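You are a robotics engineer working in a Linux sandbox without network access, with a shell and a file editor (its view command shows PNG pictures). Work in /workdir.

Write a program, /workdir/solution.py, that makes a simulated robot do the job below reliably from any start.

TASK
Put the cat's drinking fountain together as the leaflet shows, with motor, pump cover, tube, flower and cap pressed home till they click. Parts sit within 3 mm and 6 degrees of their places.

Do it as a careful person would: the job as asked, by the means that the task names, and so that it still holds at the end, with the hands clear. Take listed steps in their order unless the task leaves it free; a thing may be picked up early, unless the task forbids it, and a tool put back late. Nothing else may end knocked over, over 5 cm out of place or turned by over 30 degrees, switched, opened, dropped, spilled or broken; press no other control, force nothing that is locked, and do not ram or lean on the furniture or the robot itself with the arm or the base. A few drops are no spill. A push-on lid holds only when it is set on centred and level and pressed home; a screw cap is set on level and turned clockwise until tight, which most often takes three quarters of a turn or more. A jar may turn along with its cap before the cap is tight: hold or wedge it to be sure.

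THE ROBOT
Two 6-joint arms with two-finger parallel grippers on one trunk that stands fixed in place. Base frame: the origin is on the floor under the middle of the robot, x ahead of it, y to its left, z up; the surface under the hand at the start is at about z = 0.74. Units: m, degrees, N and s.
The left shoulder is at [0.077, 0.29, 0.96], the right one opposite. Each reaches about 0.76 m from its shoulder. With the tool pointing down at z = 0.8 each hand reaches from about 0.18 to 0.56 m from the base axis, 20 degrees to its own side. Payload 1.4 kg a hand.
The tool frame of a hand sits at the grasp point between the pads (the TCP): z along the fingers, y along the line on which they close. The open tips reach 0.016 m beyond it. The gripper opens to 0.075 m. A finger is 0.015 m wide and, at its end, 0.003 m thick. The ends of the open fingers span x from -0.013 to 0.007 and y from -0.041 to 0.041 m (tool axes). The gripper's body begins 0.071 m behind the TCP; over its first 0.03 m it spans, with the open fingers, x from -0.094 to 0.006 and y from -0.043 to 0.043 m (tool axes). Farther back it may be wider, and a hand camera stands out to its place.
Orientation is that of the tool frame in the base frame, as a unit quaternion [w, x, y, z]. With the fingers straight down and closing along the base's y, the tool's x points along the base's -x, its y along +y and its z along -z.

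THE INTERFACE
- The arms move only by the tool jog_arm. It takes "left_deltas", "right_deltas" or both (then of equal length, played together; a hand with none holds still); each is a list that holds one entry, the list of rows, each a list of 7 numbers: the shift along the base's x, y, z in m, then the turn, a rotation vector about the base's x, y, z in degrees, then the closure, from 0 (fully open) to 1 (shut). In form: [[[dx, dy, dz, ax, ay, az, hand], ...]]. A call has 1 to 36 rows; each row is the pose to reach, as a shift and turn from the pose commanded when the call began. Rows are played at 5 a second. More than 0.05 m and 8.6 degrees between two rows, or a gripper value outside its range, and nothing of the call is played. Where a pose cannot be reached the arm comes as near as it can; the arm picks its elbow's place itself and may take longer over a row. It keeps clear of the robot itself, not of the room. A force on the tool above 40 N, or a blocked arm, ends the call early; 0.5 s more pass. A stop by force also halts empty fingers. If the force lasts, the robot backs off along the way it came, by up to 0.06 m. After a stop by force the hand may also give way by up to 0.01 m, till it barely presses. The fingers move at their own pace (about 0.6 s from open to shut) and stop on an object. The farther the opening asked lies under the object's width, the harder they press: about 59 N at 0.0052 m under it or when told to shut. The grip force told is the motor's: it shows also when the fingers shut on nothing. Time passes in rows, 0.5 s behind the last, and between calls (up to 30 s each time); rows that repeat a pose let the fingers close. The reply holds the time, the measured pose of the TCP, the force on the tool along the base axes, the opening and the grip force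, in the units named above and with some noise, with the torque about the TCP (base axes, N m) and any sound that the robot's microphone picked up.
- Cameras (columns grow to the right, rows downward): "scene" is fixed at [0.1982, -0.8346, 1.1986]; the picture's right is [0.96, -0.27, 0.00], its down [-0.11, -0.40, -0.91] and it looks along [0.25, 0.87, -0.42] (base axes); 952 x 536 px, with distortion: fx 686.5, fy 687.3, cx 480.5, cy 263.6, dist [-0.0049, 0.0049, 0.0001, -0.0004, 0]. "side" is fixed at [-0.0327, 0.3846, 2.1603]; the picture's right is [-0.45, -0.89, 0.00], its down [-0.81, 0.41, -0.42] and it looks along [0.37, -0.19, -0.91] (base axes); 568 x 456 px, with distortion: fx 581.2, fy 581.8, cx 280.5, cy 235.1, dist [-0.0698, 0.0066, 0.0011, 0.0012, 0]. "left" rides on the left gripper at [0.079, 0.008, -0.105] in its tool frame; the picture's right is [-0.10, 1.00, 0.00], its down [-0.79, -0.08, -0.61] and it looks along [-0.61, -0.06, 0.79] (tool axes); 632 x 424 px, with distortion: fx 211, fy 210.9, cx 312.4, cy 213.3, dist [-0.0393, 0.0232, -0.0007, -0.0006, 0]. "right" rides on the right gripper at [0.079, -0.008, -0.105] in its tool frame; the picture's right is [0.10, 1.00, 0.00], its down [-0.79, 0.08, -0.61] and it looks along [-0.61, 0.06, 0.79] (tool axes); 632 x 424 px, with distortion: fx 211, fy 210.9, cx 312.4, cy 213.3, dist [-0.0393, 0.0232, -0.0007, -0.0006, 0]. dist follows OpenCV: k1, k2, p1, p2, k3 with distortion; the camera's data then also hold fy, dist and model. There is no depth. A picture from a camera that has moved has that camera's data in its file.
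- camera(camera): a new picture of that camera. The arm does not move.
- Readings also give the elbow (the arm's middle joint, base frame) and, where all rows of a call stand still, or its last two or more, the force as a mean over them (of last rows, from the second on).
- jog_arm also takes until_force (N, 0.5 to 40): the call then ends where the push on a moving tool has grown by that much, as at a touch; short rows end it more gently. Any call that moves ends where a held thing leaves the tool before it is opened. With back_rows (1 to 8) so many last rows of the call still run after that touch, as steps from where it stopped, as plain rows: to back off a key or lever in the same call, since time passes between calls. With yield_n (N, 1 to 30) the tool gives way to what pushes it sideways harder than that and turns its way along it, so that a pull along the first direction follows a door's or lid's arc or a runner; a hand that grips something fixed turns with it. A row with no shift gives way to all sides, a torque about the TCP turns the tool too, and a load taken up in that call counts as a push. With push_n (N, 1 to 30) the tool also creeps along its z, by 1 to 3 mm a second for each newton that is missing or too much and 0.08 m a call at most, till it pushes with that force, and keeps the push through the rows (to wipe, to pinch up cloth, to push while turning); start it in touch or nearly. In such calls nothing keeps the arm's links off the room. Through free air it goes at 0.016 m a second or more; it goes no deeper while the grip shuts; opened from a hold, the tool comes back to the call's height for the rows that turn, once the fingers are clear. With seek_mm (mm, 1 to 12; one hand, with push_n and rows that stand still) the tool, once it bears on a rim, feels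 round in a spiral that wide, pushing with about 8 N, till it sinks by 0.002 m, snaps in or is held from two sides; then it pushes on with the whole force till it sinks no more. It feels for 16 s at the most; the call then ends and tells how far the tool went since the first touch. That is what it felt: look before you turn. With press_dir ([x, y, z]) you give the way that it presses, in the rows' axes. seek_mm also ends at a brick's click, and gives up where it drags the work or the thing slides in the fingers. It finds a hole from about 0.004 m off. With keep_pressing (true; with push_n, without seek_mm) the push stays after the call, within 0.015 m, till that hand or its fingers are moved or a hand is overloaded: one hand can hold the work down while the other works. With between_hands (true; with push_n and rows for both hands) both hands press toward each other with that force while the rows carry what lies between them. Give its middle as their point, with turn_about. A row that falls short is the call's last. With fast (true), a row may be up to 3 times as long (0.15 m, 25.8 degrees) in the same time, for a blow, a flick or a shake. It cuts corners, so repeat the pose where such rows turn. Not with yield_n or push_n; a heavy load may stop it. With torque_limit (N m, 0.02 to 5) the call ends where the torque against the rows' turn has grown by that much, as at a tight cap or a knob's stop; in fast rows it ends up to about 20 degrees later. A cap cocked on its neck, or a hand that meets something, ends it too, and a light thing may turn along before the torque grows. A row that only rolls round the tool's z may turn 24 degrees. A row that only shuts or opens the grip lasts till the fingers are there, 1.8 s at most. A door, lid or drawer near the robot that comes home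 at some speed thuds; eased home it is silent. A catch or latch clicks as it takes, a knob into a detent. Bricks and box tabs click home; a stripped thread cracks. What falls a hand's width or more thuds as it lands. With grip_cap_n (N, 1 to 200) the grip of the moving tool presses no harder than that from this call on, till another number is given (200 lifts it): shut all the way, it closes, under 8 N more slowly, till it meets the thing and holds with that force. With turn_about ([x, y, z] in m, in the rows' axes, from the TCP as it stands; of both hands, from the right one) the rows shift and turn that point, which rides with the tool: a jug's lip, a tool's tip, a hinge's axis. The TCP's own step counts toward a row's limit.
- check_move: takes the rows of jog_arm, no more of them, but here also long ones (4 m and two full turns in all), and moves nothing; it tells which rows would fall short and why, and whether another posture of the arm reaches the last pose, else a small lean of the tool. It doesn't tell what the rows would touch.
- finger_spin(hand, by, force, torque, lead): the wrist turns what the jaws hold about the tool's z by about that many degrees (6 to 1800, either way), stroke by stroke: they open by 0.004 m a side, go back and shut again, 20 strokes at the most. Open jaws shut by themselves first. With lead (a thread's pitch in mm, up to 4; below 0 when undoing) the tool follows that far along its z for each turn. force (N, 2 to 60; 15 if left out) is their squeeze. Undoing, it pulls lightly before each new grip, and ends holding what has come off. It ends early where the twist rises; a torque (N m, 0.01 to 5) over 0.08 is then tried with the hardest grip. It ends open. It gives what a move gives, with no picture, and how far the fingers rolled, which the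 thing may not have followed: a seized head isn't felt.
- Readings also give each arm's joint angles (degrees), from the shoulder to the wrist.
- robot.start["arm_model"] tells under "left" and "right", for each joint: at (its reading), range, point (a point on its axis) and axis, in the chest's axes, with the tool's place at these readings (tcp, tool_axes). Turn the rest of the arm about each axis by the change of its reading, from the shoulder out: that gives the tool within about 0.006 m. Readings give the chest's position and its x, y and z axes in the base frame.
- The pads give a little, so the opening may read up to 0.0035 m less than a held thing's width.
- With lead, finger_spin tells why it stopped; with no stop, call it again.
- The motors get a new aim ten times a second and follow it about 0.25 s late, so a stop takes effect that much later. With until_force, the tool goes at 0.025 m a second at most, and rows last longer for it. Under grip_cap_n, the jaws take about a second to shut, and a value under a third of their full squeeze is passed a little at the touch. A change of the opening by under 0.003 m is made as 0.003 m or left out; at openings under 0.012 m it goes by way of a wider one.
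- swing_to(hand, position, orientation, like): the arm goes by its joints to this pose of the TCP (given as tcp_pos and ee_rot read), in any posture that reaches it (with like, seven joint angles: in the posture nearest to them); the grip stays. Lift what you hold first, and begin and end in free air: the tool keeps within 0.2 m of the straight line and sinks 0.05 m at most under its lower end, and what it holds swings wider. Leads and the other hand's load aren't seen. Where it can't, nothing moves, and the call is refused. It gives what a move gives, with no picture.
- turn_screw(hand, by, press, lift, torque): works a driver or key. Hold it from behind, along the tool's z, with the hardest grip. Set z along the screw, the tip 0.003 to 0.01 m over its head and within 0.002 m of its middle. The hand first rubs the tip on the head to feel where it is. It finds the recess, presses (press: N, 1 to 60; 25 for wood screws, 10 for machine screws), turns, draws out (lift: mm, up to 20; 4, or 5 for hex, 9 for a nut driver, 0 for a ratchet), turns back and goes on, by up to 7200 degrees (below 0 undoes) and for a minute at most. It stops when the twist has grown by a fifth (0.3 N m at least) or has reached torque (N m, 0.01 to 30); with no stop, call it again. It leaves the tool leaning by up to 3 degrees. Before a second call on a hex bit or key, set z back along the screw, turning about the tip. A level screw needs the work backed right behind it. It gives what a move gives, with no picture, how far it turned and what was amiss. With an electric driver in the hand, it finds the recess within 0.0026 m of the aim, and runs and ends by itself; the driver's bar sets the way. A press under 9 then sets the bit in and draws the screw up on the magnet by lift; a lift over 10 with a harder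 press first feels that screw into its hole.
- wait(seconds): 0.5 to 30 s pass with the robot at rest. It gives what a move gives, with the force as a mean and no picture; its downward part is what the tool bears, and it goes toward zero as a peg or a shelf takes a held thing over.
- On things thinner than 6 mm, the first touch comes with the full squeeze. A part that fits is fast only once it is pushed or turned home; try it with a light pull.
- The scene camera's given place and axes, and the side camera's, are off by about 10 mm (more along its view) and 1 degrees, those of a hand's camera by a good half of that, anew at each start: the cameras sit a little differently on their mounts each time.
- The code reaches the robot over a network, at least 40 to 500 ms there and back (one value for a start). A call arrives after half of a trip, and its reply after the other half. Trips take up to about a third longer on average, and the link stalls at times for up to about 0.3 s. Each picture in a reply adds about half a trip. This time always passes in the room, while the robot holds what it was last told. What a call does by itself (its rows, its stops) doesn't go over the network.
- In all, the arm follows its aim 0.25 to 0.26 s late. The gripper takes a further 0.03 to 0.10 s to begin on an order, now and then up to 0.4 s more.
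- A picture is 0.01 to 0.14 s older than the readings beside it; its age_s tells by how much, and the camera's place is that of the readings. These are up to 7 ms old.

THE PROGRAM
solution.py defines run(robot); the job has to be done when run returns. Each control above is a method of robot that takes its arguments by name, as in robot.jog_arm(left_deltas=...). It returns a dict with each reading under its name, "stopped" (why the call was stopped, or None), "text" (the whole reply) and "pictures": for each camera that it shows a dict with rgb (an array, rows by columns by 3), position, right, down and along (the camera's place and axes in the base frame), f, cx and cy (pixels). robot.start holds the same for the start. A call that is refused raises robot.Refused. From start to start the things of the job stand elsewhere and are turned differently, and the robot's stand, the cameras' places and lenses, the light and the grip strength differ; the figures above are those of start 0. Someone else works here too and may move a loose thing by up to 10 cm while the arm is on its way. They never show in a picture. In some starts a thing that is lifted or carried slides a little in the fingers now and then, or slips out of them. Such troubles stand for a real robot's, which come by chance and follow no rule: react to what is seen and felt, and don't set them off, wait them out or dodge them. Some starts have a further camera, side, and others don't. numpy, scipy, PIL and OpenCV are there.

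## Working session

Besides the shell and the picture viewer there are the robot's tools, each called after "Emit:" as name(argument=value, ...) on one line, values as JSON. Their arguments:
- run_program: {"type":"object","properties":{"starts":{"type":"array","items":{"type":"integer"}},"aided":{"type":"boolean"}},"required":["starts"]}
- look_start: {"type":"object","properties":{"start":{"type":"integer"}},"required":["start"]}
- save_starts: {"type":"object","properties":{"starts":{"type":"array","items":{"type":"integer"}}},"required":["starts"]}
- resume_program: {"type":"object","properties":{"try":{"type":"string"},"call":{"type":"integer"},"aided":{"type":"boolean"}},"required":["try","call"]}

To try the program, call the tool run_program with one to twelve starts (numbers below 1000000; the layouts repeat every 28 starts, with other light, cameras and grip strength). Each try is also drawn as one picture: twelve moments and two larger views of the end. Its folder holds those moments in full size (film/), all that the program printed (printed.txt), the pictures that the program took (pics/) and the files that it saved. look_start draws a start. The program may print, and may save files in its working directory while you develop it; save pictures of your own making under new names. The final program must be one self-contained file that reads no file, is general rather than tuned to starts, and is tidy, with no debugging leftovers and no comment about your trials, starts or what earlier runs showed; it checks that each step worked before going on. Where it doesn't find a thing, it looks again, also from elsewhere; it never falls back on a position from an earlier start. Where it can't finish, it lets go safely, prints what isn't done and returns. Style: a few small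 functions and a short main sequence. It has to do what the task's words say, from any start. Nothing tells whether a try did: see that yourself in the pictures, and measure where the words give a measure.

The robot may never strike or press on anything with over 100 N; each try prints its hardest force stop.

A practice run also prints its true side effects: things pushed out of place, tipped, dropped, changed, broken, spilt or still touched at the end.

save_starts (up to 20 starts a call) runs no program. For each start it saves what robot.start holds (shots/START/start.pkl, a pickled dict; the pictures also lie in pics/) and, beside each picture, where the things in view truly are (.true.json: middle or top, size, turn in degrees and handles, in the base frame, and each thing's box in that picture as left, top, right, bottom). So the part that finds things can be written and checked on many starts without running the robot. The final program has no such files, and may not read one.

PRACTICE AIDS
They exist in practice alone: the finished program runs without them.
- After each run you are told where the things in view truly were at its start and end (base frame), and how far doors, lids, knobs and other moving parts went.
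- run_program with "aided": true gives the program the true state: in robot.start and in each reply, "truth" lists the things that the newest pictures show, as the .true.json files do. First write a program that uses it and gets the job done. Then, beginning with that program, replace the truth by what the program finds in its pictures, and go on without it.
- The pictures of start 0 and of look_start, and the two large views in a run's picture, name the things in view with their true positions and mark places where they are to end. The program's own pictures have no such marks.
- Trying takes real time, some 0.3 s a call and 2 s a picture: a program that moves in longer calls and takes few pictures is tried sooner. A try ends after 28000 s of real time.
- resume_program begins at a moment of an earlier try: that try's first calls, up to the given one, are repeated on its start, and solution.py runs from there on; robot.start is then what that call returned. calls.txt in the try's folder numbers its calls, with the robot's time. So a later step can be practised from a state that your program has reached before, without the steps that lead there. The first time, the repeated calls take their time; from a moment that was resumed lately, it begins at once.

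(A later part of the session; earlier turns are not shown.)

```bash
cd /workdir; cat src/j_act.py; cat dev/wrap.py dev/lab.py dev/ed.py
```

```text
# ---------------------------------------------------------------- moving about

# Poses from which a hand looks at the table: bearing outward, distance from the arm's base, height, lean.
PARKING = (25, 270, 970, 0)
FIRST_TOUR = [PARKING, (-5, 310, 950, 5), (-35, 340, 950, 5), (-30, 490, 970, 22), (-3, 490, 970, 22), (22, 470, 970, 22)]
SECOND_TOUR = [(10, 520, 930, 25), (-15, 520, 930, 25), (-40, 500, 950, 22), (-22, 400, 940, 10), (10, 400, 920, 10),
               (15, 230, 930, -5), (-40, 250, 930, -5)]


def lookout(arm, bearing, distance, height, lean):
    return shift(*arm.base[:2]) @ turn('z', arm.side * bearing) @ shift(distance, 0, height) @ pointing(0, lean)


def bearing_of(arm, point):
    return arm.side * angle_of(point[1] - arm.base[1], point[0] - arm.base[0])


def lookouts_on(work, point):
    """Three lookouts, for the nearer arm, round a point."""
    arm = min(work.arms, key=lambda arm: arm.distance(point))
    lean = np.clip((arm.distance(point) - 400) / 8, 0, 25)
    distance = np.clip(arm.distance(point) - 5 * lean, 260, 520)
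    return [(arm, (np.clip(bearing_of(arm, point) + aside, -45, 30), distance, 940, lean)) for aside in (0, 12, -12)]


def travel(work, arm, goal, post=None):
    """Rises clear of everything and goes to above the goal, swinging where the arm is drawn in."""
    ends = np.array([arm.tool, goal])
    joints = arm.joints_for(arm.within_reach(ends))
    far = arm.distance(ends[:, :3, 3]).argmax()
    via = np.r_[joints[far, 0], joints[1 - far, 1:4], joints[far, 4:]]
    way = arm.pose_for(along_line(np.array([joints[0], via, joints[1]]) * [2, 1.5, 1, 1, 1, 1], 7) / [2, 1.5, 1, 1, 1, 1])
    ground, points = work.ground(arm.held), hand_points(WIDEST)
    if arm.held:
        points = np.r_[points, apply(arm.grip, skin_points(arm.held.kind, 10))]
    for _ in range(2):
        heights = way[:, 2, 3] + ground.lift(apply(way, points))
        way[:, 2, 3] = np.minimum(np.maximum.accumulate(heights), np.maximum.accumulate(heights[::-1])[::-1])
        way = arm.within_reach(way)
    arm.post = None
    arm.move([way[0], way[0], *way])
    arm.post, arm.lag = post, np.zeros(3)


def park(work, arm):
    if arm.post != 'parked':
        travel(work, arm, lookout(arm, *PARKING), 'parked')


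def go(work, arm, goal):
    """Goes to above the goal, with the other arm out of the way."""
    park(work, work.other(arm))
    travel(work, arm, goal)


def come_to_watch(work, arm):
    """Brings a free hand to where it sees the fountain from the side."""
    middle = work.basin.middle
    arm.opening = WIDEST
    travel(work, arm, lookout(arm, bearing_of(arm, middle), max(arm.distance(middle) - 220, 240), 920, 15), 'watching')


def tour(work, lookouts):
    """Yields a view from each lookout, with the fingers wide open."""
    for arm, spot in lookouts:
        go(work, arm, lookout(arm, *spot))
        if arm.opening < WIDEST:
            arm.set_fingers(WIDEST)
        yield arm.view()


def sought(work, anyhow=False):
    kinds = dict.fromkeys(work.missing())
    return [(kind, lying) for kind in kinds for lying in (False, True) if lying == (kind is TUBE) or anyhow and not kind.square]


def survey(work):
    """Finds the table and the parts on it."""
    views = list(tour(work, product(work.arms, FIRST_TOUR)))
    calibrate(work.arms, views)
    for view in views:
        view.tool = view.arm.truly(view.reading)
    work.take_in([sighting for view in views for sighting in sightings(view, sought(work))])
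    for view in views:
        view.tool = view.arm.truly(view.reading)
        work.match(view)
    work.table = table_map(views, work.things)
    work.room = room_map(work.table)


def search(work):
    """Looks for the things that are missing: where they were last, then all over the table."""
    near = [spot for thing in work.lost for spot in lookouts_on(work, thing.middle)]
    found, views = [], tour(work, near + list(product(work.arms, SECOND_TOUR + FIRST_TOUR)))
    while not work.complete() and (view := next(views, None)):
        work.match(view)
        found += sightings(view, sought(work, anyhow=True))
        work.take_in(found, least=.3)
    work.take_in(found)
    work.lost = []


# ---------------------------------------------------------------- taking and leaving parts

# Where a part is tried on its seat, one after the other: along the hand's line of sight and across it.
TRIALS = ((0, 0), (-1.5, 0), (1.5, 0), (0, 1.5), (0, -1.5), (-3, 0), (3, 0))


def home_in(work, arm, goal, within, looks):
    """Steers and looks by turns, till a picture shows the tool at its goal: the joints have play."""
    for _ in range(looks):
        arm.steer(arm.within_reach(goal()), .7 * within)
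        work.look(arm)
        if arm.off(arm.within_reach(goal())) < within:
            break


def expect(work, thing):
    if thing not in work.seen:
        work.lose(work.basin if thing in work.fountain else thing)
        raise Trouble(f'the {thing.kind.name} is not where it was')


def close_in(work, arm, thing, grasp, opening):
    """Brings the open fingers round a thing, looking on the way down."""
    places = {other: other.middle for other in work.things}

    def over(gap):
        if any(other not in work.things or norm(other.middle - place) > 15 for other, place in places.items()):
            raise Moved('something has been moved')
        return raised(thing.pose @ grasp, gap)

    go(work, arm, over(30))
    arm.set_fingers(opening)
    work.look(arm)
    home_in(work, arm, lambda: over(25), 2.5, 4)
    expect(work, thing)
    home_in(work, arm, lambda: over(0), 1.6, 3)


def pick(work, arm, thing, grasp):
    kind = thing.kind
    close_in(work, arm, thing, grasp, kind.width + TAKE)
    grip = inv(arm.tool) @ thing.pose
    arm.set_fingers(0, grip_cap_n=60 if kind.clicks else 45 if kind.square else 25)
    if abs(arm.width - kind.width + 1.5) > 4:
        arm.set_fingers(kind.width + TAKE)
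        raise Trouble(f'the fingers did not close on the {kind.name}')
    arm.held, arm.grip = thing, shifted(grip, [0, -apply(grip, np.array([0, 0, kind.grip + 7]))[1], 0])
    arm.rise(20)
    work.look(arm)


def foot_height(arm):
    return (arm.tool @ arm.grip)[2, 3] - TABLE


def sink(arm, level, force):
    """Lowers the held part towards a level over the table, till it bears on something."""
    free = min(arm.push, 2)
    while (gap := foot_height(arm) - level) > -2.5 and arm.push - free < (force if gap < 4 else 9):
        arm.nudge([0, 0, -np.clip(gap / 2, 2.5, 7)], 3)


def unload(arm):
    """Takes the push off the hand."""
    for _ in range(4):
        if arm.push < 4:
            break
        arm.nudge([0, 0, arm.push / 2.2], 4)


def press(work, arm, more=0):
    """Pushes down till the fountain's parts have clicked, and so many more. Tells whether they have."""
    for _ in range(32):
        if work.clicks_due + more <= 0 or arm.push > 35:
            break
        arm.nudge([0, 0, -2.5], 3)
    unload(arm)
    return work.clicks_due + more <= 0


def release(work, arm, opening):
    """Lets go of the part and draws the fingers up off it."""
    arm.set_fingers(opening)
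    kind, arm.held = arm.held.kind, None
    arm.rise(kind.height - kind.grip + 12)


def put_down(work, arm, places):
    """Stands the held part on the best of the places on the table."""
    thing, place = arm.held, spun_to_suit(work, arm, places)
    go(work, arm, raised(place, 25) @ inv(arm.grip))
    work.look(arm)
    for gap in (25, 6):
        home_in(work, arm, lambda: raised(place, gap) @ inv(arm.grip), 2.5, 2)
    sink(arm, place[2, 3] - TABLE, 3)
    thing.pose = shifted(place, ((arm.tool @ arm.grip)[:3, 3] - place[:3, 3]) * [1, 1, 0])
    unload(arm)
    release(work, arm, thing.kind.width + TAKE)
    work.look(arm)


def let_go(work, arm):
    """Sets down whatever the hand still holds, however that lies in the fingers; it is then to be found anew."""
    thing = arm.held
    arm.move([], rest=5)
    thing.pose = arm.tool @ arm.grip
    if arm.holds:
        lowest = apply(thing.pose, skin_points(thing.kind, 10))[:, 2].min()
        upright = shift(*thing.middle[:2], lowest) @ turn('z', angle_of(thing.pose[1, 0], thing.pose[0, 0]))
        arm.grip, thing.pose = inv(arm.tool) @ upright, upright
        thing.pose = spun_to_suit(work, arm, free_places(work, thing, work.ground(thing)))
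        go(work, arm, raised(thing.pose, 30) @ inv(arm.grip))
        arm.steer(raised(thing.pose, 20) @ inv(arm.grip), 3)
        sink(arm, -5, 4)
        unload(arm)
    work.lose(thing)
    release(work, arm, arm.width + TAKE)


def enter(work, arm, seat):
    """Lowers the held part into its seat (a pose in the basin's frame), trying a little aside where it catches."""
    kind = arm.held.kind
    gap = depth = kind.mouth - kind.home

    def over(height, aside=(0, 0)):
        goal = work.basin.pose @ raised(seat, height) @ inv(arm.grip)
        return shifted(goal, np.dot(aside, unit(np.array([-goal[:3, 0], goal[:3, 1]]) * [1, 1, 0])))

    go(work, arm, over(depth + 15))
    if kind.square:
        come_to_watch(work, work.other(arm))
    work.look(arm)
    home_in(work, arm, lambda: over(max(depth + 12, 82 - kind.home)), 2, 3)
    expect(work, work.basin)
    for aside in np.array(TRIALS):
        home_in(work, arm, lambda: over(min(gap, depth) + 3, aside * (gap > depth - 4)), .8, 8)
        sink(arm, kind.home + kind.drop, 6 if kind.clicks else 10)
        unload(arm)
        work.look(arm)
        gap = foot_height(arm) - kind.home
        if gap - kind.drop < min(depth - 2, 4.5):
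            return
        arm.rise(4)
    raise Trouble(f'the {kind.name} does not go into its seat')


def sits(work, arm, thing):
    """Tells whether a part has stayed in its seat. If not, its pose is that which the picture shows."""
    view, seat = work.look(arm), thing.pose
    match = fit(view, [on_table(thing, 2, 2, 3, 1)], work.things)[thing]
    aside = norm(np.cross(thing.middle - Thing(thing.kind, seat).middle, unit(thing.middle - view.eye)))
    work.check = match, aside, step_between(seat, thing.pose)
    if match.count > 30 and match.share > .6 and (aside > 3 or thing.pose[2, 2] < np.cos(np.radians(5.5))):
        return False
    thing.pose = seat
    return True


def insert(work, arm, seat):
    """Puts the held part in its seat and lets go. The parts down in the basin are pressed home in the grip."""
    thing, kind = arm.held, arm.held.kind
    seat = inv(work.basin.pose) @ spun_to_suit(work, arm, work.basin.pose @ seat[None], True)
    enter(work, arm, seat)
    if kind.clicks and kind.home < BASIN.height and not press(work, arm, 1):
        raise Trouble(f'the {kind.name} does not click')
    release(work, arm, kind.width + LEAVE)
    thing.pose = work.basin.pose @ seat
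    work.loose.remove(thing)
    work.fountain.append(thing)
    if not sits(work, arm, thing) and not kind.clicks:
        work.loose.append(work.fountain.pop())


def press_on(work):
    """Presses with the fingertips on the topmost part that clicks: pressed in the grip, it may lever a lower one out."""
    thing = [thing for thing in work.fountain if thing.kind.clicks][-1]
    arm, grasp = pressing_grasp(work, thing)
    close_in(work, arm, thing, grasp, thing.kind.clicks[1])
    press(work, arm)
    arm.rise(20)
# development wrapper: logs every call for offline replay, and prints errors against the truth
import os,sys,pickle,time,zlib,traceback,functools
os.environ.setdefault('OMP_NUM_THREADS','1');os.environ.setdefault('OPENBLAS_NUM_THREADS','1')
import numpy as np,cv2
cv2.setNumThreads(1)
np.set_printoptions(precision=1,suppress=True,linewidth=200)
NAMES={'fountain basin':'basin','pump motor':'motor','pump rotor':'rotor','pump cover':'pump cover','pump sleeve':'sleeve','riser tube':'tube','mineral cartridge':'cartridge','level float':'float','filter holder':'filter holder','carbon filter':'filter','drinking dish':'dish','flower spout':'flower','bubbler cap':'cap'}
class End(BaseException): pass
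def read(path):
    with open(path,'rb') as f:
        while True:
            try: yield pickle.load(f)
            except EOFError: return
class Proxy:
    def __init__(s,robot,replay=None,upto=None,out='log.pkl'):
        s.r=robot;s.n=0;s.upto=upto;s.old=read(replay) if replay else None
        s.f=open(out,'wb') if out else None;s.truth=[];s.Refused=robot.Refused if robot else RuntimeError
        s.start=next(s.old)[2] if replay else robot.start;s.rec('start',{},s.start)
    def rec(s,name,kw,o):
        if s.f: pickle.dump((name,kw,o),s.f);s.f.flush()
        s.o=o
        if o.get('truth'): s.truth=o['truth']
    def __getattr__(s,name):
        def call(**kw):
            s.n+=1
            if s.old and (s.upto is None or s.n<=s.upto):
                e=next(s.old,None)
                if e is None or e[0]!=name: raise End('replay ends at %d: %s'%(s.n,e and e[0]))
                o=e[2]
            elif s.r is None: raise End('upto')
            else: o=getattr(s.r,name)(**kw)
            s.rec(name,kw,o);return o
        return call
def instrument(F,P,out):
    def say(*a): print('#%d'%P.n,*a,file=out,flush=True)
    def true(t):
        c=[u for u in P.truth if NAMES.get(u['name'])==t.kind.name]
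        return min(c,key=lambda u:np.linalg.norm(1000*np.array(u['centre'])-t.middle)) if c else None
    def terr(t):
        u=true(t);return 1000*np.array(u['centre'])-t.middle if u else np.full(3,np.nan)
    S={}
    def heldinfo(arm):
        w=S.get('w');t=arm.held
        if not(t and w and w.fountain):return ''
        u,b=true(t),true(w.basin)
        if not(u and b):return ''
        est=F.Thing(t.kind,arm.tool@arm.grip)
        d=(1000*(np.array(u['centre'])-b['centre'])-(est.middle-w.basin.middle))
        return 'relerr %s foot %.1f/%.0f tilt %.1f/%d'%(d,est.pose[2,3]-740,1000*u['foot_top_z'][0]-740,np.degrees(np.arccos(min(1,est.pose[2,2]))),u['tilt'])
    mv=F.Arm.move
    def move(arm,*a,**k):
        try: return mv(arm,*a,**k)
        finally:
            ex=[l[:150] for l in arm.reply['text'].split('\n') if not l.startswith(('left_','right_','chest','time_s','stops so','left joints','right joints'))]
            say('   jog',arm.hand[0],sys._getframe(2 if sys._getframe(1).f_code.co_name in('nudge','rise') else 1).f_code.co_name,arm.tool[:3,3],'lag',arm.lag,'F %.1f w %.1f'%(arm.push,arm.width),heldinfo(arm),*ex)
    F.Arm.move=move
    mt=F.Workplace.match
    def match(w,view):
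        S['w']=w;S['view']=view;t0=view.tool;mt(w,view);a=view.arm
        say('  look',a.hand[0],'corr',F.step_between(t0,view.tool),'held %.2f'%a.held_share if a.held else '',heldinfo(a),' '.join('%s %d/%.0f'%(t.kind.name[-6:][:4],c,100*s) for t,(c,s) in getattr(w,'shares',{}).items() if c>0 and (s<.7 or t.kind is F.BASIN)))
    F.Workplace.match=match
    wa=F.Workplace.watch
    def watch(w,arm):
        wa(w,arm);say('  watch',heldinfo(arm))
    F.Workplace.watch=watch
    lo=F.Workplace.lose
    def lose(w,t):
        say('LOSE',t.kind.name,t.middle,'true off',terr(t));lo(w,t)
    F.Workplace.lose=lose
    fo=F.Workplace.follow
    def follow(w,view,group,*a):
        p=group[0].middle;r=fo(w,view,group,*a);say('  follow',group[0].kind.name,p,'->',group[0].middle,r,'true off',terr(group[0]));return r
    F.Workplace.follow=follow
    def traced(name,after=None):
        fn=getattr(F,name,None)
        if fn is None:return
        def short(a):
            if isinstance(a,F.Thing):return '%s%s'%(a.kind.name,a.middle)
            if isinstance(a,F.Kind):return a.name
            if isinstance(a,F.Arm):return a.hand
            if isinstance(a,np.ndarray):return str(a) if a.size<7 else str(a.reshape(-1,4,4)[0,:3,3]) if a.shape[-2:]==(4,4) else ''
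            return '' if hasattr(a,'fountain') else str(a)[:60]
        def g(*a,**k):
            say(name.upper(),*map(short,a))
            try:r=fn(*a,**k)
            except F.Trouble as e:
                if not hasattr(e,'said'):e.said=1;say('TROUBLE',type(e).__name__,e)
                raise
            if after:after(r,*a)
            return r
        setattr(F,name,g)
    def aft_survey(r,w,*a):say(' map',len(w.things),[k.name for k in w.missing()],' '.join('%s%s'%(t.kind.name[-6:],terr(t)[:2].round()) for t in w.things),[a.error for a in w.arms])
    def aft_move(m,w,t,*a):
        if m:
            T=t.pose@m.grasp;say(' plan',m.arm.hand,'lean %.0f r %.0f'%(F.angle_of(-m.grasp[2,0],-m.grasp[2,2]),np.linalg.norm((T[:3,3]-m.arm.base)[:2])),'joints',m.arm.joints_for(T).round(),'to',m.place[:3,3],m.is_seat)
        else: say(' no plan')
    def aft_insert(r,w,*a):
        t=w.fountain[-1];u=true(t);say(' seated',t.kind.name,'off',terr(t)-terr(w.basin),u and (u['foot_top_z'],u['tilt'],u['yaw']),true(w.basin) and true(w.basin)['yaw'],'check %d/%.2f %.1f'%(*w.check[0],w.check[1]),w.check[2],'due',w.clicks_due)
    traced('survey',aft_survey);traced('next_move',aft_move);traced('insert',aft_insert)
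    for n in('pick','put_down','slide_basin','enter','sink','press','come_to_watch','release','let_go','drag','press_on','rescue','check_seated'):traced(n)
    return S
def main(robot,replay=None,upto=None):
    import fountain as F
    __import__('shutil').copy('/workdir/dev/fountain.py','used.txt');P=Proxy(robot,replay,upto);out=open('trace.txt','w');instrument(F,P,out);t=time.time()
    try: F.run(P)
    except Exception: traceback.print_exc(file=out);print(traceback.format_exc().split('\n')[-2])
    out.flush();print('calls',P.n,'real %.0f cpu %.0f'%(time.time()-t,time.process_time()))
# offline helpers
import sys,glob,pickle,types,os
os.environ.setdefault('OMP_NUM_THREADS','1');os.environ.setdefault('OPENBLAS_NUM_THREADS','1')
import numpy as np,cv2
np.set_printoptions(precision=1,suppress=True,linewidth=200)
def build():
    src=''.join(open(f).read() for f in sorted(glob.glob('/workdir/src/[a-z]_*.py')))
    open('/workdir/dev/fountain.py','w').write(src);return src
build()
import fountain as F
from fountain import *
from sheet import sheet
NAMES={'fountain basin':BASIN,'pump motor':MOTOR,'pump rotor':ROTOR,'pump cover':COVER,'pump sleeve':SLEEVE,'riser tube':TUBE,'mineral cartridge':CARTRIDGE,'level float':FLOAT,'filter holder':HOLDER,'carbon filter':FILTER,'drinking dish':DISH,'flower spout':FLOWER,'bubbler cap':CAP}
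def reading(o,h):
    q=o[h+'_ee_rot'];T=shift(*1000*np.array(o[h+'_tcp_pos']));T[:3,:3]=Rotation.from_quat(q,scalar_first=True).as_matrix();return T
def true_things(truth):
    out=[]
    for t in truth:
        k=NAMES.get(t['name'])
        if k is None: continue
        c=1000*np.array(t['centre'])
        if t['tilt']>45: P=shift(*c)@turn('z',t['yaw'])@turn('y',t['tilt'])@shift(0,0,-k.height/2)
        else: P=shift(c[0],c[1],1000*t['foot_top_z'][0])@turn('z',t['yaw'])
        out.append(Thing(k,P))
    return out
def shots(name):
    """(hand, picture, reading, opening, truth, tag, reply)"""
    L=pickle.load(open('/workdir/dev/'+name+'.pkl','rb'));out=[]
    for e in L:
        o=e['o']
        if 'left_tcp_pos' in o:last=o
        for c,d in o['pictures'].items():
            if c in('left','right'): out.append(types.SimpleNamespace(hand=c,pic=d,tool=reading(last,c),w=1000*last[c+'_width'],truth=o.get('truth'),tag=e['tag'],o=last,call=e['name']))
    return out
def err(A,B):
    D=inv(A)@B;return np.r_[D[:3,3],Rotation.from_matrix(D[:3,:3]).as_rotvec(degrees=True)]
def draw(view,things,box=None,sc=1.0,gain=1.3,scene=None,text=None):
    x0,y0,x1,y1=box or (0,0,view.rgb.shape[1],view.rgb.shape[0])
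    im=cv2.warpAffine(view.rgb[...,::-1].astype(np.uint8),np.array([[sc,0,-sc*x0],[0,sc,-sc*y0]],float),(int((x1-x0)*sc),int((y1-y0)*sc)),flags=cv2.INTER_CUBIC)
    im=(255*(im/255.)**(1/gain)).astype(np.uint8)
    for t in things:
        e=visible_edges(view,t,things if scene is None else scene)
        if len(e.side)==0: continue
        uv=view.project(apply(t.pose,e.points));off,sure=view.find_edges(uv,e.normals,e.side,1.5)
        for u,g in zip(uv,(sure>.5)&(abs(off)<.8)): cv2.circle(im,tuple(np.round((u-[x0,y0])*sc*16).astype(int)),12 if sc<2 else 18,(0,255,0) if g else (0,0,255),-1,cv2.LINE_AA,4)
    if text: cv2.putText(im,text,(4,16),0,.5,(0,255,255),1,cv2.LINE_AA)
    return im
def sub(f,a,b,all=False):
    f='/workdir/src/'+[n for n in __import__('os').listdir('/workdir/src') if n.startswith(f+'_')][0]
    s=open(f).read();assert a in s,(f,a);assert all or s.count(a)==1,(f,a,s.count(a));open(f,'w').write(s.replace(a,b))
def put(f,start,end,new):
    """replaces from the line starting with start up to (not including) end"""
    f='/workdir/src/'+[n for n in __import__('os').listdir('/workdir/src') if n.startswith(f+'_')][0]
    s=open(f).read();i=s.index(start);j=s.index(end,i+1) if end else len(s);open(f,'w').write(s[:i]+new+s[j:])
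```

```bash
cd /workdir/dev; ls; cat mkds.py dsl.py ev.py sh4.py mock.py; ls ds ../runs; cat q
```

```text
__pycache__
ba.pkl
ba.py
ba_im.pkl
baapply.py
c1.py
c2.py
c3.py
cam0.pkl
cam1.pkl
cam10.pkl
cam11.pkl
cam2.pkl
cam3.pkl
cam4.pkl
cam5.pkl
cam6.pkl
cam7.pkl
cam8.pkl
cam9.pkl
col.pkl
ds
dsl.py
e1.pkl
e1.py
e2.pkl
e2.py
e3.pkl
e4.pkl
e5.pkl
e6.pkl
e7.pkl
ed.py
ev.pkl
ev.py
f1.py
ff.py
fing.pkl
fountain.py
g1.py
g2.py
k2.py
kin.py
kp.py
lab.py
mkds.py
mock.py
mock.txt
mod.py
mv.py
o1.txt
o2.txt
p
p.out
probe7.py
prof.pkl
prof.py
prof2.py
q
rb.py
rect.py
replay.py
s0.pkl
s1.pkl
s10.pkl
s11.pkl
s2.pkl
s3.pkl
s4.pkl
s5.pkl
s6.pkl
s7.pkl
s8.pkl
s9.pkl
sh2.py
sh3.py
sh4.py
sheet.py
show.py
stub.py
t1.py
t10.py
t11.py
t12.py
t13.py
t2.py
t3.py
t4.py
t5.py
t6.py
t7.py
t8.py
t9.py
tj.py
tj2.py
tj_012_start12.pkl
tj_012_start17.pkl
vis.py
wrap.py
# replays runs with the code they ran with and stores each look with the state before and after it
import sys,os,types,pickle
os.environ.setdefault('OMP_NUM_THREADS','1');os.environ.setdefault('OPENBLAS_NUM_THREADS','1')
import numpy as np,wrap
from multiprocessing import Pool
def state(w): return dict(f=[(t.kind.name,t.pose.copy()) for t in w.fountain],l=[(t.kind.name,t.pose.copy()) for t in w.loose])
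def job(run):
    F=types.ModuleType('used');sys.modules['used']=F;exec(open('/workdir/runs/%s/used.txt'%run).read(),F.__dict__)
    P=wrap.Proxy(None,'/workdir/runs/%s/log.pkl'%run,None,None);out=open('ds/%s.pkl'%run,'wb');_look=F.Workplace.look;_view=F.Arm.view;V={};F.print=lambda *a:0
    def view(a):
        t,d=a.tool,a.doubt(a.reading);v=_view(a);pic=dict(P.o['pictures'][a.hand]);pic['rgb']=np.asarray(pic['rgb'],np.uint8)
        V[a.hand]=dict(hand=a.hand,pic=pic,mount=a.mount,width=a.width,reading=a.reading,tool=t,doubt=d,view=v);return v
    F.Arm.view=view
    def look(w,arm):
        V.clear();pre=state(w);pre.update(tool=arm.tool,grip=None if arm.held is None else arm.grip.copy(),doubt=arm.doubt(arm.reading));held=w.loose.index(arm.held) if arm.held else None;h=arm.held
        v=_look(w,arm);post=state(w);post.update(tool=arm.tool,grip=None if arm.held is None else arm.grip.copy())
        if h is not None and (h not in w.loose or w.loose.index(h)!=held):return v
        fr=sys._getframe(1);names=[]
        while fr and len(names)<4:names.append(fr.f_code.co_name);fr=fr.f_back
        for x in V.values():x['post']=x.pop('view').tool
        own=V.pop(arm.hand)
        pickle.dump(dict(run=run,n=P.n,hand=arm.hand,pic=own['pic'],mount=arm.mount,width=arm.width,reading=arm.reading,pre=pre,post=post,held=held,truth=P.truth,where=names,other=next(iter(V.values()),None)),out)
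        return v
    F.Workplace.look=look
    try:F.run(P)
    except BaseException as e:print(run,P.n,repr(e)[:80])
if __name__=='__main__':Pool(2,maxtasksperchild=1).map(job,sys.argv[1:],1)
from lab import *
import wrap
KINDS={k.name:k for k in NAMES.values()}
def looks(*runs):
    for f in sorted(glob.glob('ds/*.pkl')):
        if runs and not any(r in f for r in runs): continue
        for e in wrap.read(f):
            if e['run']=='015_start19' and e['n']>760: break
            yield e
def things_of(st): return [Thing(KINDS[n],p.copy()) for n,p in st['f']],[Thing(KINDS[n],p.copy()) for n,p in st['l']]
def true_of(e,t):
    c=[u for u in e['truth'] if NAMES.get(u['name']) is t.kind]
    u=min(c,key=lambda u:norm(1000*np.array(u['centre'])-t.middle)) if c else None
    return u if u and norm(1000*np.array(u['centre'])-t.middle)<15 else None
def anchored(e):
    """view and things placed by the truth"""
    f,l=things_of(e['post']);v=View(e['pic'],e['post']['tool'].copy(),e['mount'],e['width']);held=None if e['held'] is None else l[e['held']]
    if held:held.pose=v.tool@e['post']['grip']
    out=[];offs=[]
    for t in f+l:
        u=true_of(e,t)
        if not u or (u['tilt']>3 and t is not held):continue
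        if t.lying: continue
        c=1000*np.array(u['centre']);d=c-t.middle
        if u['tilt']==0 and t is not held and t in l: d[2]=TABLE-t.pose[2,3]
        if t in f and t.kind is not BASIN: d[2]=TABLE+t.kind.home-t.pose[2,3]
        if t.kind is BASIN:d[2]=TABLE-t.pose[2,3]
        offs.append((norm(t.middle-v.eye),d));t.pose=shifted(t.pose,d)
        if t.kind.square:
            dy=(u['yaw']-angle_of(t.pose[1,0],t.pose[0,0])+45)%90-45;t.pose=t.pose@turn('z',dy)
        out.append(t)
    if offs:v.tool=shifted(v.tool,min(offs,key=lambda o:o[0])[1])
    return v,out,held,f+l
def ids(t,eye):
    n=[len(rim_points(r,eye)[0]) for r in t.kind.rims]+[len(flank_points(s,eye)[0]) for s in t.kind.solids]
    return np.repeat(np.arange(len(n)),n)
from dsl import *
from multiprocessing import Pool
class FA(Arm):
    def __init__(s,e,tool,doubt):
        s.e=e;s._tool=tool;s._d=doubt;s.mount=e['mount'];s.held=s.grip=None;s.hand=e['hand'];s.error=np.zeros(9)
    tool=property(lambda s:s._tool);width=property(lambda s:s.e['width']);reading=property(lambda s:s.e['reading'])
    def doubt(s,r):return s._d
    def learn(s,r,seen):s._tool=seen
    def truly(s,r,error=None):return s._tool
    def view(s):
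        v=View(s.e['pic'],s._tool,s.mount,s.width);v.arm=s;v.reading=s.reading;return v
def world(e,st='pre'):
    w=Workplace.__new__(Workplace);w.fountain,w.loose=things_of(e[st]);a=FA(e,e[st]['tool'].copy(),e['pre']['doubt'])
    if e['held'] is not None:a.held=w.loose[e['held']];a.grip=e[st]['grip'].copy()
    for t in w.fountain[1:]:t.pose[2,3]=w.basin.pose[2,3]+t.kind.home
    w.follow=lambda *a:None
    return w,a
def rel(e,w,t):
    u,b=true_of(e,t),true_of(e,w.basin)
    if not(u and b):return None
    return 1000*(np.array(u['centre'])-b['centre'])-(t.middle-w.basin.middle)
def work(run):
    out=[];prev=last=None
    for e in looks(run+'.'):
        if e['held'] is None:
            prev=None;last=e;continue
        w,a=world(e)
        if prev is None and last is not None:
            w1,a1=world(last);w1.look(a1);w2,a2=world(last,'post')
            t1,t2=[min(x.loose,key=lambda t:norm(t.middle-a.held.middle)+1000*(t.kind is not a.held.kind)) for x in(w1,w2)]
            d=(inv(a1.tool)@t1.pose-inv(a2.tool)@t2.pose)[:3,3];a.grip[:3,3]+=d*[1,0,1]
        if prev is not None and prev[0]==e['held']:a.grip=prev[1]
        try:v=w.look(a)
        except Trouble:continue
        prev=e['held'],a.grip
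        t=a.held;gap=t.pose[2,3]-TABLE-t.kind.mouth
        if gap>9 or 'line_up' not in e['where']:continue
        d=rel(e,w,t);w0,a0=world(e,'post');a0.held.pose=a0.tool@a0.grip;d0=rel(e,w0,a0.held)
        if d is None or d0 is None:continue
        ray=unit(t.pose[:3,3]-v.eye);fw=unit(ray*[1,1,0]);R=np.array([fw,np.cross([0,0,1],fw),[0,0,1]]);up=np.cross(ray,R[1])
        out.append((t.kind.name,run,e['n'],R@d0,R@d,np.array([ray@d,up@d]),a.held_share))
    return out
if __name__=='__main__':
    O=sum(Pool(2).map(work,[f[3:-4] for f in sorted(glob.glob('ds/*.pkl'),key=os.path.getsize)[::-1]],1),[]);pickle.dump(O,open('ev.pkl','wb'))
    np.set_printoptions(precision=2)
    for k in KINDS:
        o=[x for x in O if x[0]==k]
        if o:print('%-13s %3d'%(k,len(o)),*['%s ±%s'%(np.median([x[j] for x in o],0),1.48*np.median(abs(np.array([x[j] for x in o])-np.median([x[j] for x in o],0)),0)) for j in(4,5)],'old',np.median([x[3] for x in o],0),'bad',[(x[1][9:],x[2]) for x in o if norm(x[4][:2])>2][:5])
from dsl import *
ims=[]
for run,n in [a.split(':') for a in sys.argv[1:]]:
  for e in looks(run+'.'):
    if e['n']>=int(n) and e.get('other'):
        o=e['other'];f,l=things_of(e['post']);v=View(o['pic'],o['post'],o['mount'],o['width']);l[e['held']].pose=e['post']['tool']@e['post']['grip']
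        c=v.project(f[0].middle+[0,0,50]).astype(int);box=(c[0]-90,c[1]-80,c[0]+90,c[1]+80)
        v2=View(e['pic'],e['post']['tool'],e['mount'],e['width'])
        ims+=[draw(v,f+l,box,3.3,1.1,text=str(e['n'])),draw(v,[],box,3.3,1.1),cv2.resize(draw(v2,f+l,(78,0,555,424),1.245,1.2),(594,528))];break
sheet(ims,'../v/a.png',3)
# logic-only dry run: ideal arm, no pictures
from t11 import *
import wrap,io,random
class R:
    Refused=RuntimeError
    def __init__(s,st):s.start=st;s.o={k:v for k,v in st.items() if k!='pictures'};s.o['text']='';s.w=None;s.depth=0
    def camera(s,camera):return dict(s.o,text='')
    def jog_arm(s,**kw):
        h='left' if 'left_deltas' in kw else 'right';rows=np.array(kw[h+'_deltas'][0]);a=s.w.arms[h=='right'];assert len(rows)<=36
        d=np.diff(np.r_[np.zeros((1,7)),rows],axis=0);assert norm(d[:,:3],axis=1).max()<.05
        T=stepped(reading(s.o,h),rows[-1,:6]*[1000,1000,1000,1,1,1]);o=s.o=dict(s.o,text='',stopped=None)
        o[h+'_tcp_pos']=T[:3,3]/1000;o[h+'_ee_rot']=Rotation.from_matrix(T[:3,:3]).as_quat(scalar_first=True)
        tip=apply(T,np.array([0,0,PAD]));near=[t for t in s.w.things if norm(apply(t.pose,np.array([0,0,t.kind.grip+7]))-tip)<12]
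        o[h+'_width']=max(75*(1-rows[-1,6]),a.held.kind.width-1.5 if a.held else near[0].kind.width-1.5 if near else 0)/1000
        if any(f.function=='press' for f in __import__('inspect').stack(0)):o['text']='heard: snap'
        return o
def look(w,arm):
    w.seen=list(w.things);arm.held_share=1
    if arm.held:arm.held.pose=arm.tool@arm.grip
    return types.SimpleNamespace(eye=arm.tool[:3,3]+100)
for i in map(int,sys.argv[1:]):
    w=world(i);r=R(w.arms[0].robot.start);r.w=w;P=wrap.Proxy(r,out=None)
    if i==int(sys.argv[1]):
        F.Workplace.look=look;F.fit=lambda v,b,*a,**k:{t:Match(50,1) for x in b for t in x.things};F.survey=lambda w:None;F.search=lambda w:None;W=F.Workplace
        wrap.instrument(F,P,open('mock.txt','w'))
    for a in w.arms:a.robot=P
    F.Workplace=lambda robot:w
    for k in w.missing():w.loose.append(Thing(k,free_places(w,Thing(k,w.basin.pose),w.ground())[0]))
    t0=time.time();F.run(P);print(i,P.n,'calls %.0fs'%(time.time()-t0))
    F.Workplace=W
../runs:
003_start0
004_start0
005_start1
006_start19
007_start19
008_start19
009_start19
010_start19
011_start0
011_start1
011_start10
011_start11
011_start2
011_start3
011_start4
011_start5
011_start6
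011_start7
011_start8
011_start9
012_start12
012_start17
012_start19
012_start2
013_start12
014_start12
015_start0
015_start12
015_start17
015_start19
015_start2
015_start5
015_start7
015_start9
016_start0
017_start0
018_start1
018_start12
018_start4
018_start5
019_start1
019_start12
019_start4
019_start5

ds:
015_start0.pkl
015_start12.pkl
015_start17.pkl
015_start19.pkl
015_start2.pkl
015_start5.pkl
015_start7.pkl
015_start9.pkl
019_start1.pkl
019_start12.pkl
019_start4.pkl
019_start5.pkl
#!/bin/bash
# q RUN from to : compact trace
./p $1 $2 $3 400 | sed 's/ jog / /;s/relerr /e/;s/ tilt / t/;s/ foot / f/;s/ lag / L/;s/ look / @/;s/ corr / /;s/ held / h/' | cut -c1-${4:-125}
```

```bash
cd /workdir/dev; for r in 019_start1 019_start5 019_start12; do echo == $r; grep -n "COME_TO_WATCH" ../runs/$r/trace.txt | head -3; done; ./q 019_start1 850 925 150
```

```text
== 019_start1
955:#848 COME_TO_WATCH  right
1057:#935 COME_TO_WATCH  right
1524:#1340 COME_TO_WATCH  left
== 019_start5
592:#504 COME_TO_WATCH  right
661:#561 COME_TO_WATCH  right
731:#620 COME_TO_WATCH  right
== 019_start12
567:#468 COME_TO_WATCH  right
621:#511 COME_TO_WATCH  right
676:#555 COME_TO_WATCH  right
#851 @r [-1.5 -0.2 1.9 0.2 -0.1 0.1] basi 731/80
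#851 watch e[2.1 1.2 -2.5] f149.7/146 t0.4/1
#852 l steer [465.2 -98.2 904.] L[0.6 -1.1 3.] F -1.1 w 26.9 e[0.8 1. -3.5] f138.6/134 t0.5/1
#853 l steer [465.2 -99. 907.4] L[1.3 -1.4 2.7] F -1.2 w 26.9 e[1.7 1.8 -2.9] f142.1/138 t0.3/1
#855 @r [-0.1 0. 0.8 0.2 0. 0.] basi 681/84
#855 watch e[3.4 1.9 -2.7] f141.8/138 t0.4/1
#856 l steer [467.1 -99.1 909.] L[0.5 -1.3 0.8] F -1.6 w 26.9 e[3.3 1.3 -2.5] f143.7/141 t0.4/0
#858 @r [-0.1 0. 0.2 0.2 0. 0.] basi 686/86
#858 watch e[3.9 2.2 -3.4] f144.5/141 t0.3/0
#859 l steer [466.5 -99.5 898.3] L[0.5 -0.6 0.5] F 0.1 w 26.9 e[4.1 1.8 -2.8] f133.0/130 t0.1/0
#860 l steer [466.8 -99.7 898.5] L[0.2 0.2 0.] F -1.7 w 26.9 e[3.8 2. -3.] f133.2/130 t0.1/1
#861 l steer [467. -99.7 898.3] L[-0.3 1.1 -0.3] F 1.9 w 26.9 e[3.6 2. -2.8] f133.0/130 t0.1/0
#862 l steer [467.1 -99.5 898.2] L[-0.9 1.7 -0.5] F 2.0 w 26.9 e[3.5 1.8 -2.8] f132.9/130 t0.3/0
#863 l steer [466.6 -99.2 898.3] L[-1. 2.1 -0.7] F 1.8 w 26.9 e[4. 1.6 -2.9] f133.0/130 t0.5/0
#865 @r [-0. -0. 0.1 0.1 0.1 0.] basi 655/85
#865 watch e[4.1 1.6 -2.9] f133.1/130 t0.4/0
#865 SINK left 59 10
#866 l sink [466.7 -99.4 897.2] L[-1.2 2.3 -6.5] F 7.9 w 26.9 e[3.9 1.8 -1.8] f131.9/129 t0.7/1
#867 l sink [467. -99.3 895.3] L[-1.5 2.2 -11.6] F 14.5 w 26.9 e[3.5 1.8 0.1] f130.1/128 t1.1/1
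#868 l unload [466.8 -99.4 896.7] L[-1.3 2.3 -6.4] F 6.4 w 26.9 e[3.7 1.9 -1.3] f131.5/129 t1.0/1
#869 l unload [466.1 -99.2 897.1] L[-0.6 2.1 -3.9] F 0.4 w 26.9 e[4.5 1.7 -1.7] f131.8/129 t0.8/1
#871 @r [-0. 0.1 -0. 0.1 0. -0.] basi 654/86
#871 watch e[4.3 1.4 -3.] f133.1/129 t0.8/1
#872 l enter [466.3 -98.6 899.2] L[-0.6 1.8 -0.7] F -1.0 w 26.9 e[3.3 2.1 -3.7] f133.9/130 t0.3/0
#873 l steer [466. -98.9 899.2] L[-1.2 3. -1.9] F 1.7 w 26.9 e[4.6 2.4 -3.7] f133.8/130 t0.2/0
#874 l steer [465.7 -97.9 899.2] L[-1.5 3.2 -3.] F 1.5 w 26.9 e[3.9 1.3 -3.7] f133.9/130 t0.3/0
#875 l steer [466.4 -97.8 898.8] L[-2.5 3.4 -3.8] F 0.1 w 26.9 e[3.2 1.2 -3.3] f133.4/130 t0.0/0
#876 l steer [465.8 -98.3 898.7] L[-2.9 4. -4.5] F 4.3 w 26.9 e[3.8 1.8 -3.3] f133.4/129 t0.6/0
#877 l steer [466. -98. 898.4] L[-3.5 4.3 -4.8] F 1.8 w 26.9 e[3.6 1.4 -2.9] f133.1/130 t0.2/0
#879 @r [0. 0. 0.1 0. 0. 0.] basi 657/86
#879 watch e[3.7 1.5 -2.9] f133.0/130 t0.1/0
#879 SINK left 59 10
#880 l sink [465.9 -98.5 897.2] L[-3.4 4.7 -10.6] F 11.0 w 26.9 e[4.7 2. -1.8] f131.9/129 t0.6/1
#881 l unload [466.1 -97.8 898.] L[-3.6 4. -6.4] F 2.5 w 26.9 e[3.5 1.2 -2.5] f132.7/129 t0.4/0
#883 @r [0.1 0. 0. 0. 0. 0.] basi 654/85
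#883 watch e[3.5 1.5 -2.8] f132.9/129 t0.4/0
#884 l enter [465.3 -98.1 899.2] L[-2.7 4. -3.4] F 0.3 w 26.9 e[4.4 2.4 -3.8] f133.9/130 t0.0/0
#885 l steer [466.4 -98.1 899.] L[-1.4 2.3 -4.4] F 1.5 w 26.9 e[3.4 1.4 -3.5] f133.6/129 t0.4/0
#886 l steer [467. -99.8 898.8] L[-0.8 2.3 -5.2] F 5.1 w 26.9 e[4.8 2. -3.3] f133.5/130 t0.4/0
#887 l steer [467.1 -99.7 898.5] L[-0.2 2.2 -5.8] F 6.1 w 26.9 e[4.6 1.9 -3.1] f133.2/130 t0.3/0
#888 l steer [467.7 -99.1 898.5] L[-0.3 1.5 -6.2] F 8.3 w 26.9 e[4. 1.4 -3.] f133.1/130 t0.4/0
#889 l steer [467.9 -99.1 898.2] L[-0.5 0.8 -6.4] F 5.4 w 26.9 e[3.8 1.5 -2.8] f132.9/130 t0.1/0
#891 @r [-0.1 -0.1 0.3 0. 0. 0.] basi 656/86
#891 watch e[4.3 1.7 -3.] f133.2/130 t0.1/0
#891 SINK left 59 10
#892 l sink [467.9 -99.8 897.] L[-0.8 1.2 -11.9] F 14.9 w 26.9 e[4. 2.2 -1.6] f131.7/129 t0.3/1
#893 l unload [467.9 -99.7 898.2] L[-0.8 1.2 -6.3] F 5.0 w 26.9 e[4. 2.1 -2.7] f132.9/130 t0.1/0
#894 l unload [467.6 -100.1 898.7] L[-0.5 1.6 -4.5] F 3.1 w 26.9 e[4.3 2.5 -3.2] f133.4/130 t0.1/0
#896 @r [0.1 -0. 0.1 0. 0. 0.] basi 658/87
#896 watch e[3.8 1.8 -3.] f133.1/130 t0.1/0
#897 l enter [468.3 -99.5 899.8] L[-0.6 1.7 -1.9] F 0.5 w 26.9 e[3.8 1.9 -4.4] f134.5/130 t0.2/0
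#898 l steer [468.2 -99.3 899.4] L[-1. 3.4 -3.3] F 4.7 w 26.9 e[3.8 1.7 -3.9] f134.0/130 t0.1/0
#899 l steer [468.4 -98.7 899.3] L[-1.5 4.5 -4.5] F 4.6 w 26.9 e[3.5 1.2 -3.9] f134.0/129 t0.6/1
#900 l steer [468.9 -98. 898.5] L[-2.6 4.9 -5.] F 2.7 w 26.9 e[3.1 0.4 -3.] f133.1/130 t0.1/0
#901 l steer [468.3 -98.6 898.8] L[-3. 5.9 -5.8] F 5.5 w 26.9 e[3.7 1.1 -3.3] f133.5/129 t0.4/1
#902 l steer [468.5 -98.5 898.7] L[-3.7 6.8 -6.4] F 6.0 w 26.9 e[3.4 1. -3.3] f133.4/129 t0.5/1
#904 @r [0. -0.1 0.1 0. 0. 0.] basi 660/84
#904 watch e[3.7 1.4 -3.1] f133.2/129 t0.5/1
#905 l steer [468.3 -98.3 898.3] L[-4.1 7.5 -6.7] F 2.8 w 26.9 e[3.7 1.8 -2.9] f133.0/129 t0.3/1
#906 l steer [468.5 -98.1 898.4] L[-4.7 8.1 -7.1] F 6.0 w 26.9 e[3.5 1.6 -3.] f133.1/129 t0.5/1
#907 l steer [468.5 -98. 898.2] L[-5.3 8.5 -7.3] F 2.9 w 26.9 e[3.6 1.4 -2.7] f132.8/130 t0.1/0
#908 l steer [468.1 -98.3 898.3] L[-5.5 9.2 -7.5] F 3.9 w 26.9 e[3.9 1.8 -2.9] f133.0/129 t0.3/0
#909 l steer [468.5 -97.9 898.3] L[-6.1 9.5 -7.8] F 5.7 w 26.9 e[3.5 1.4 -2.9] f133.0/129 t0.3/1
#909 TROUBLE Trouble the left hand met something
#909 LET_GO left
#910 l let_go [468.5 -97.9 898.3] L[-6.1 9.5 -7.8] F 5.5 w 26.9 e[3.5 1.4 -2.9] f133.0/129 t0.3/1
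#911 r travel [304.2 -414.5 969.6] L[0.5 0.4 0.4] F -0.4 w 75.0 
#912 l travel [499.3 182.8 812.4] L[0.9 0.2 0.7] F -1.4 w 26.9 e[4. 2.6 -1.1] f46.2/40 t3.5/3
#913 l steer [505.8 174.7 787.2] L[0.5 -1.3 -1.3] F -0.8 w 26.9 e[4. 3.1 -1.1] f21.2/20 t0.7/0
#913 SINK left -5 4
#914 l sink [506.3 174. 779.3] L[0.1 -0.6 -0.4] F -0.3 w 26.9 e[4.5 3.8 -0.2] f13.3/13 t0.7/0
#915 l sink [506. 174. 772.2] L[0.4 -0.6 -0.4] F -0.5 w 26.9 e[3.8 3.8 -1.2] f6.3/6 t0.7/0
#916 l sink [506.2 174.1 766.6] L[0.1 -0.7 -0.4] F -0.1 w 26.9 e[3.5 2.7 -0.6] f0.7/1 t0.7/0
#917 l sink [506.4 174.1 765.8] L[-0.1 -0.7 -2.5] F 5.0 w 26.9 e[4.3 2.7 -0.8] f-0.1/0 t0.6/0
#918 l sink [506. 173.7 765.2] L[0.3 -0.3 -4.4] F 9.3 w 26.9 e[4.7 3.1 -0.2] f-0.7/0 t0.6/0
#919 l unload [506.3 173.4 766.2] L[0. 0. -1.1] F 0.7 w 26.9 e[4.4 3.4 -1.2] f0.3/0 t0.5/0
#919 LOSE filter holder [512. 172. 753.3] true off [4. 2. -0.3]
#919 RELEASE left 42.9
#920 l set_fingers [507.4 173.5 766.6] L[-1.1 -0.1 -1.5] F 0.8 w 42.8 e[3.2 3.3 -1.6] f0.7/0 t0.3/0
#921 l release [508.9 173.3 794.4] L[-2.6 0.1 -0.7] F -0.9 w 42.8 
#922 l travel [472.6 183.4 939.7] L[-2.9 0. -0.4] F 0.1 w 42.8 
#923 l set_fingers [472.3 183. 941.1] L[0.3 0.4 -1.4] F -0.5 w 74.8 
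#924 @l [1.9 2. 1.1 -0.1 -0.4 0.3] basi 657/91
#924 NEXT_MOVE filter holder[513.3 177.5 753.3] None
#924 plan left lean 30 r 464 joints [15. 42. 103. 6. 89. 2.] to [0. 0. 59.] True
#924 PICK left filter holder[513.3 177.5 753.3] [-3.9 3.9 26.9]
#925 l travel [506.3 178.5 810.4] L[2. 0.8 0.] F -0.9 w 74.8 
```

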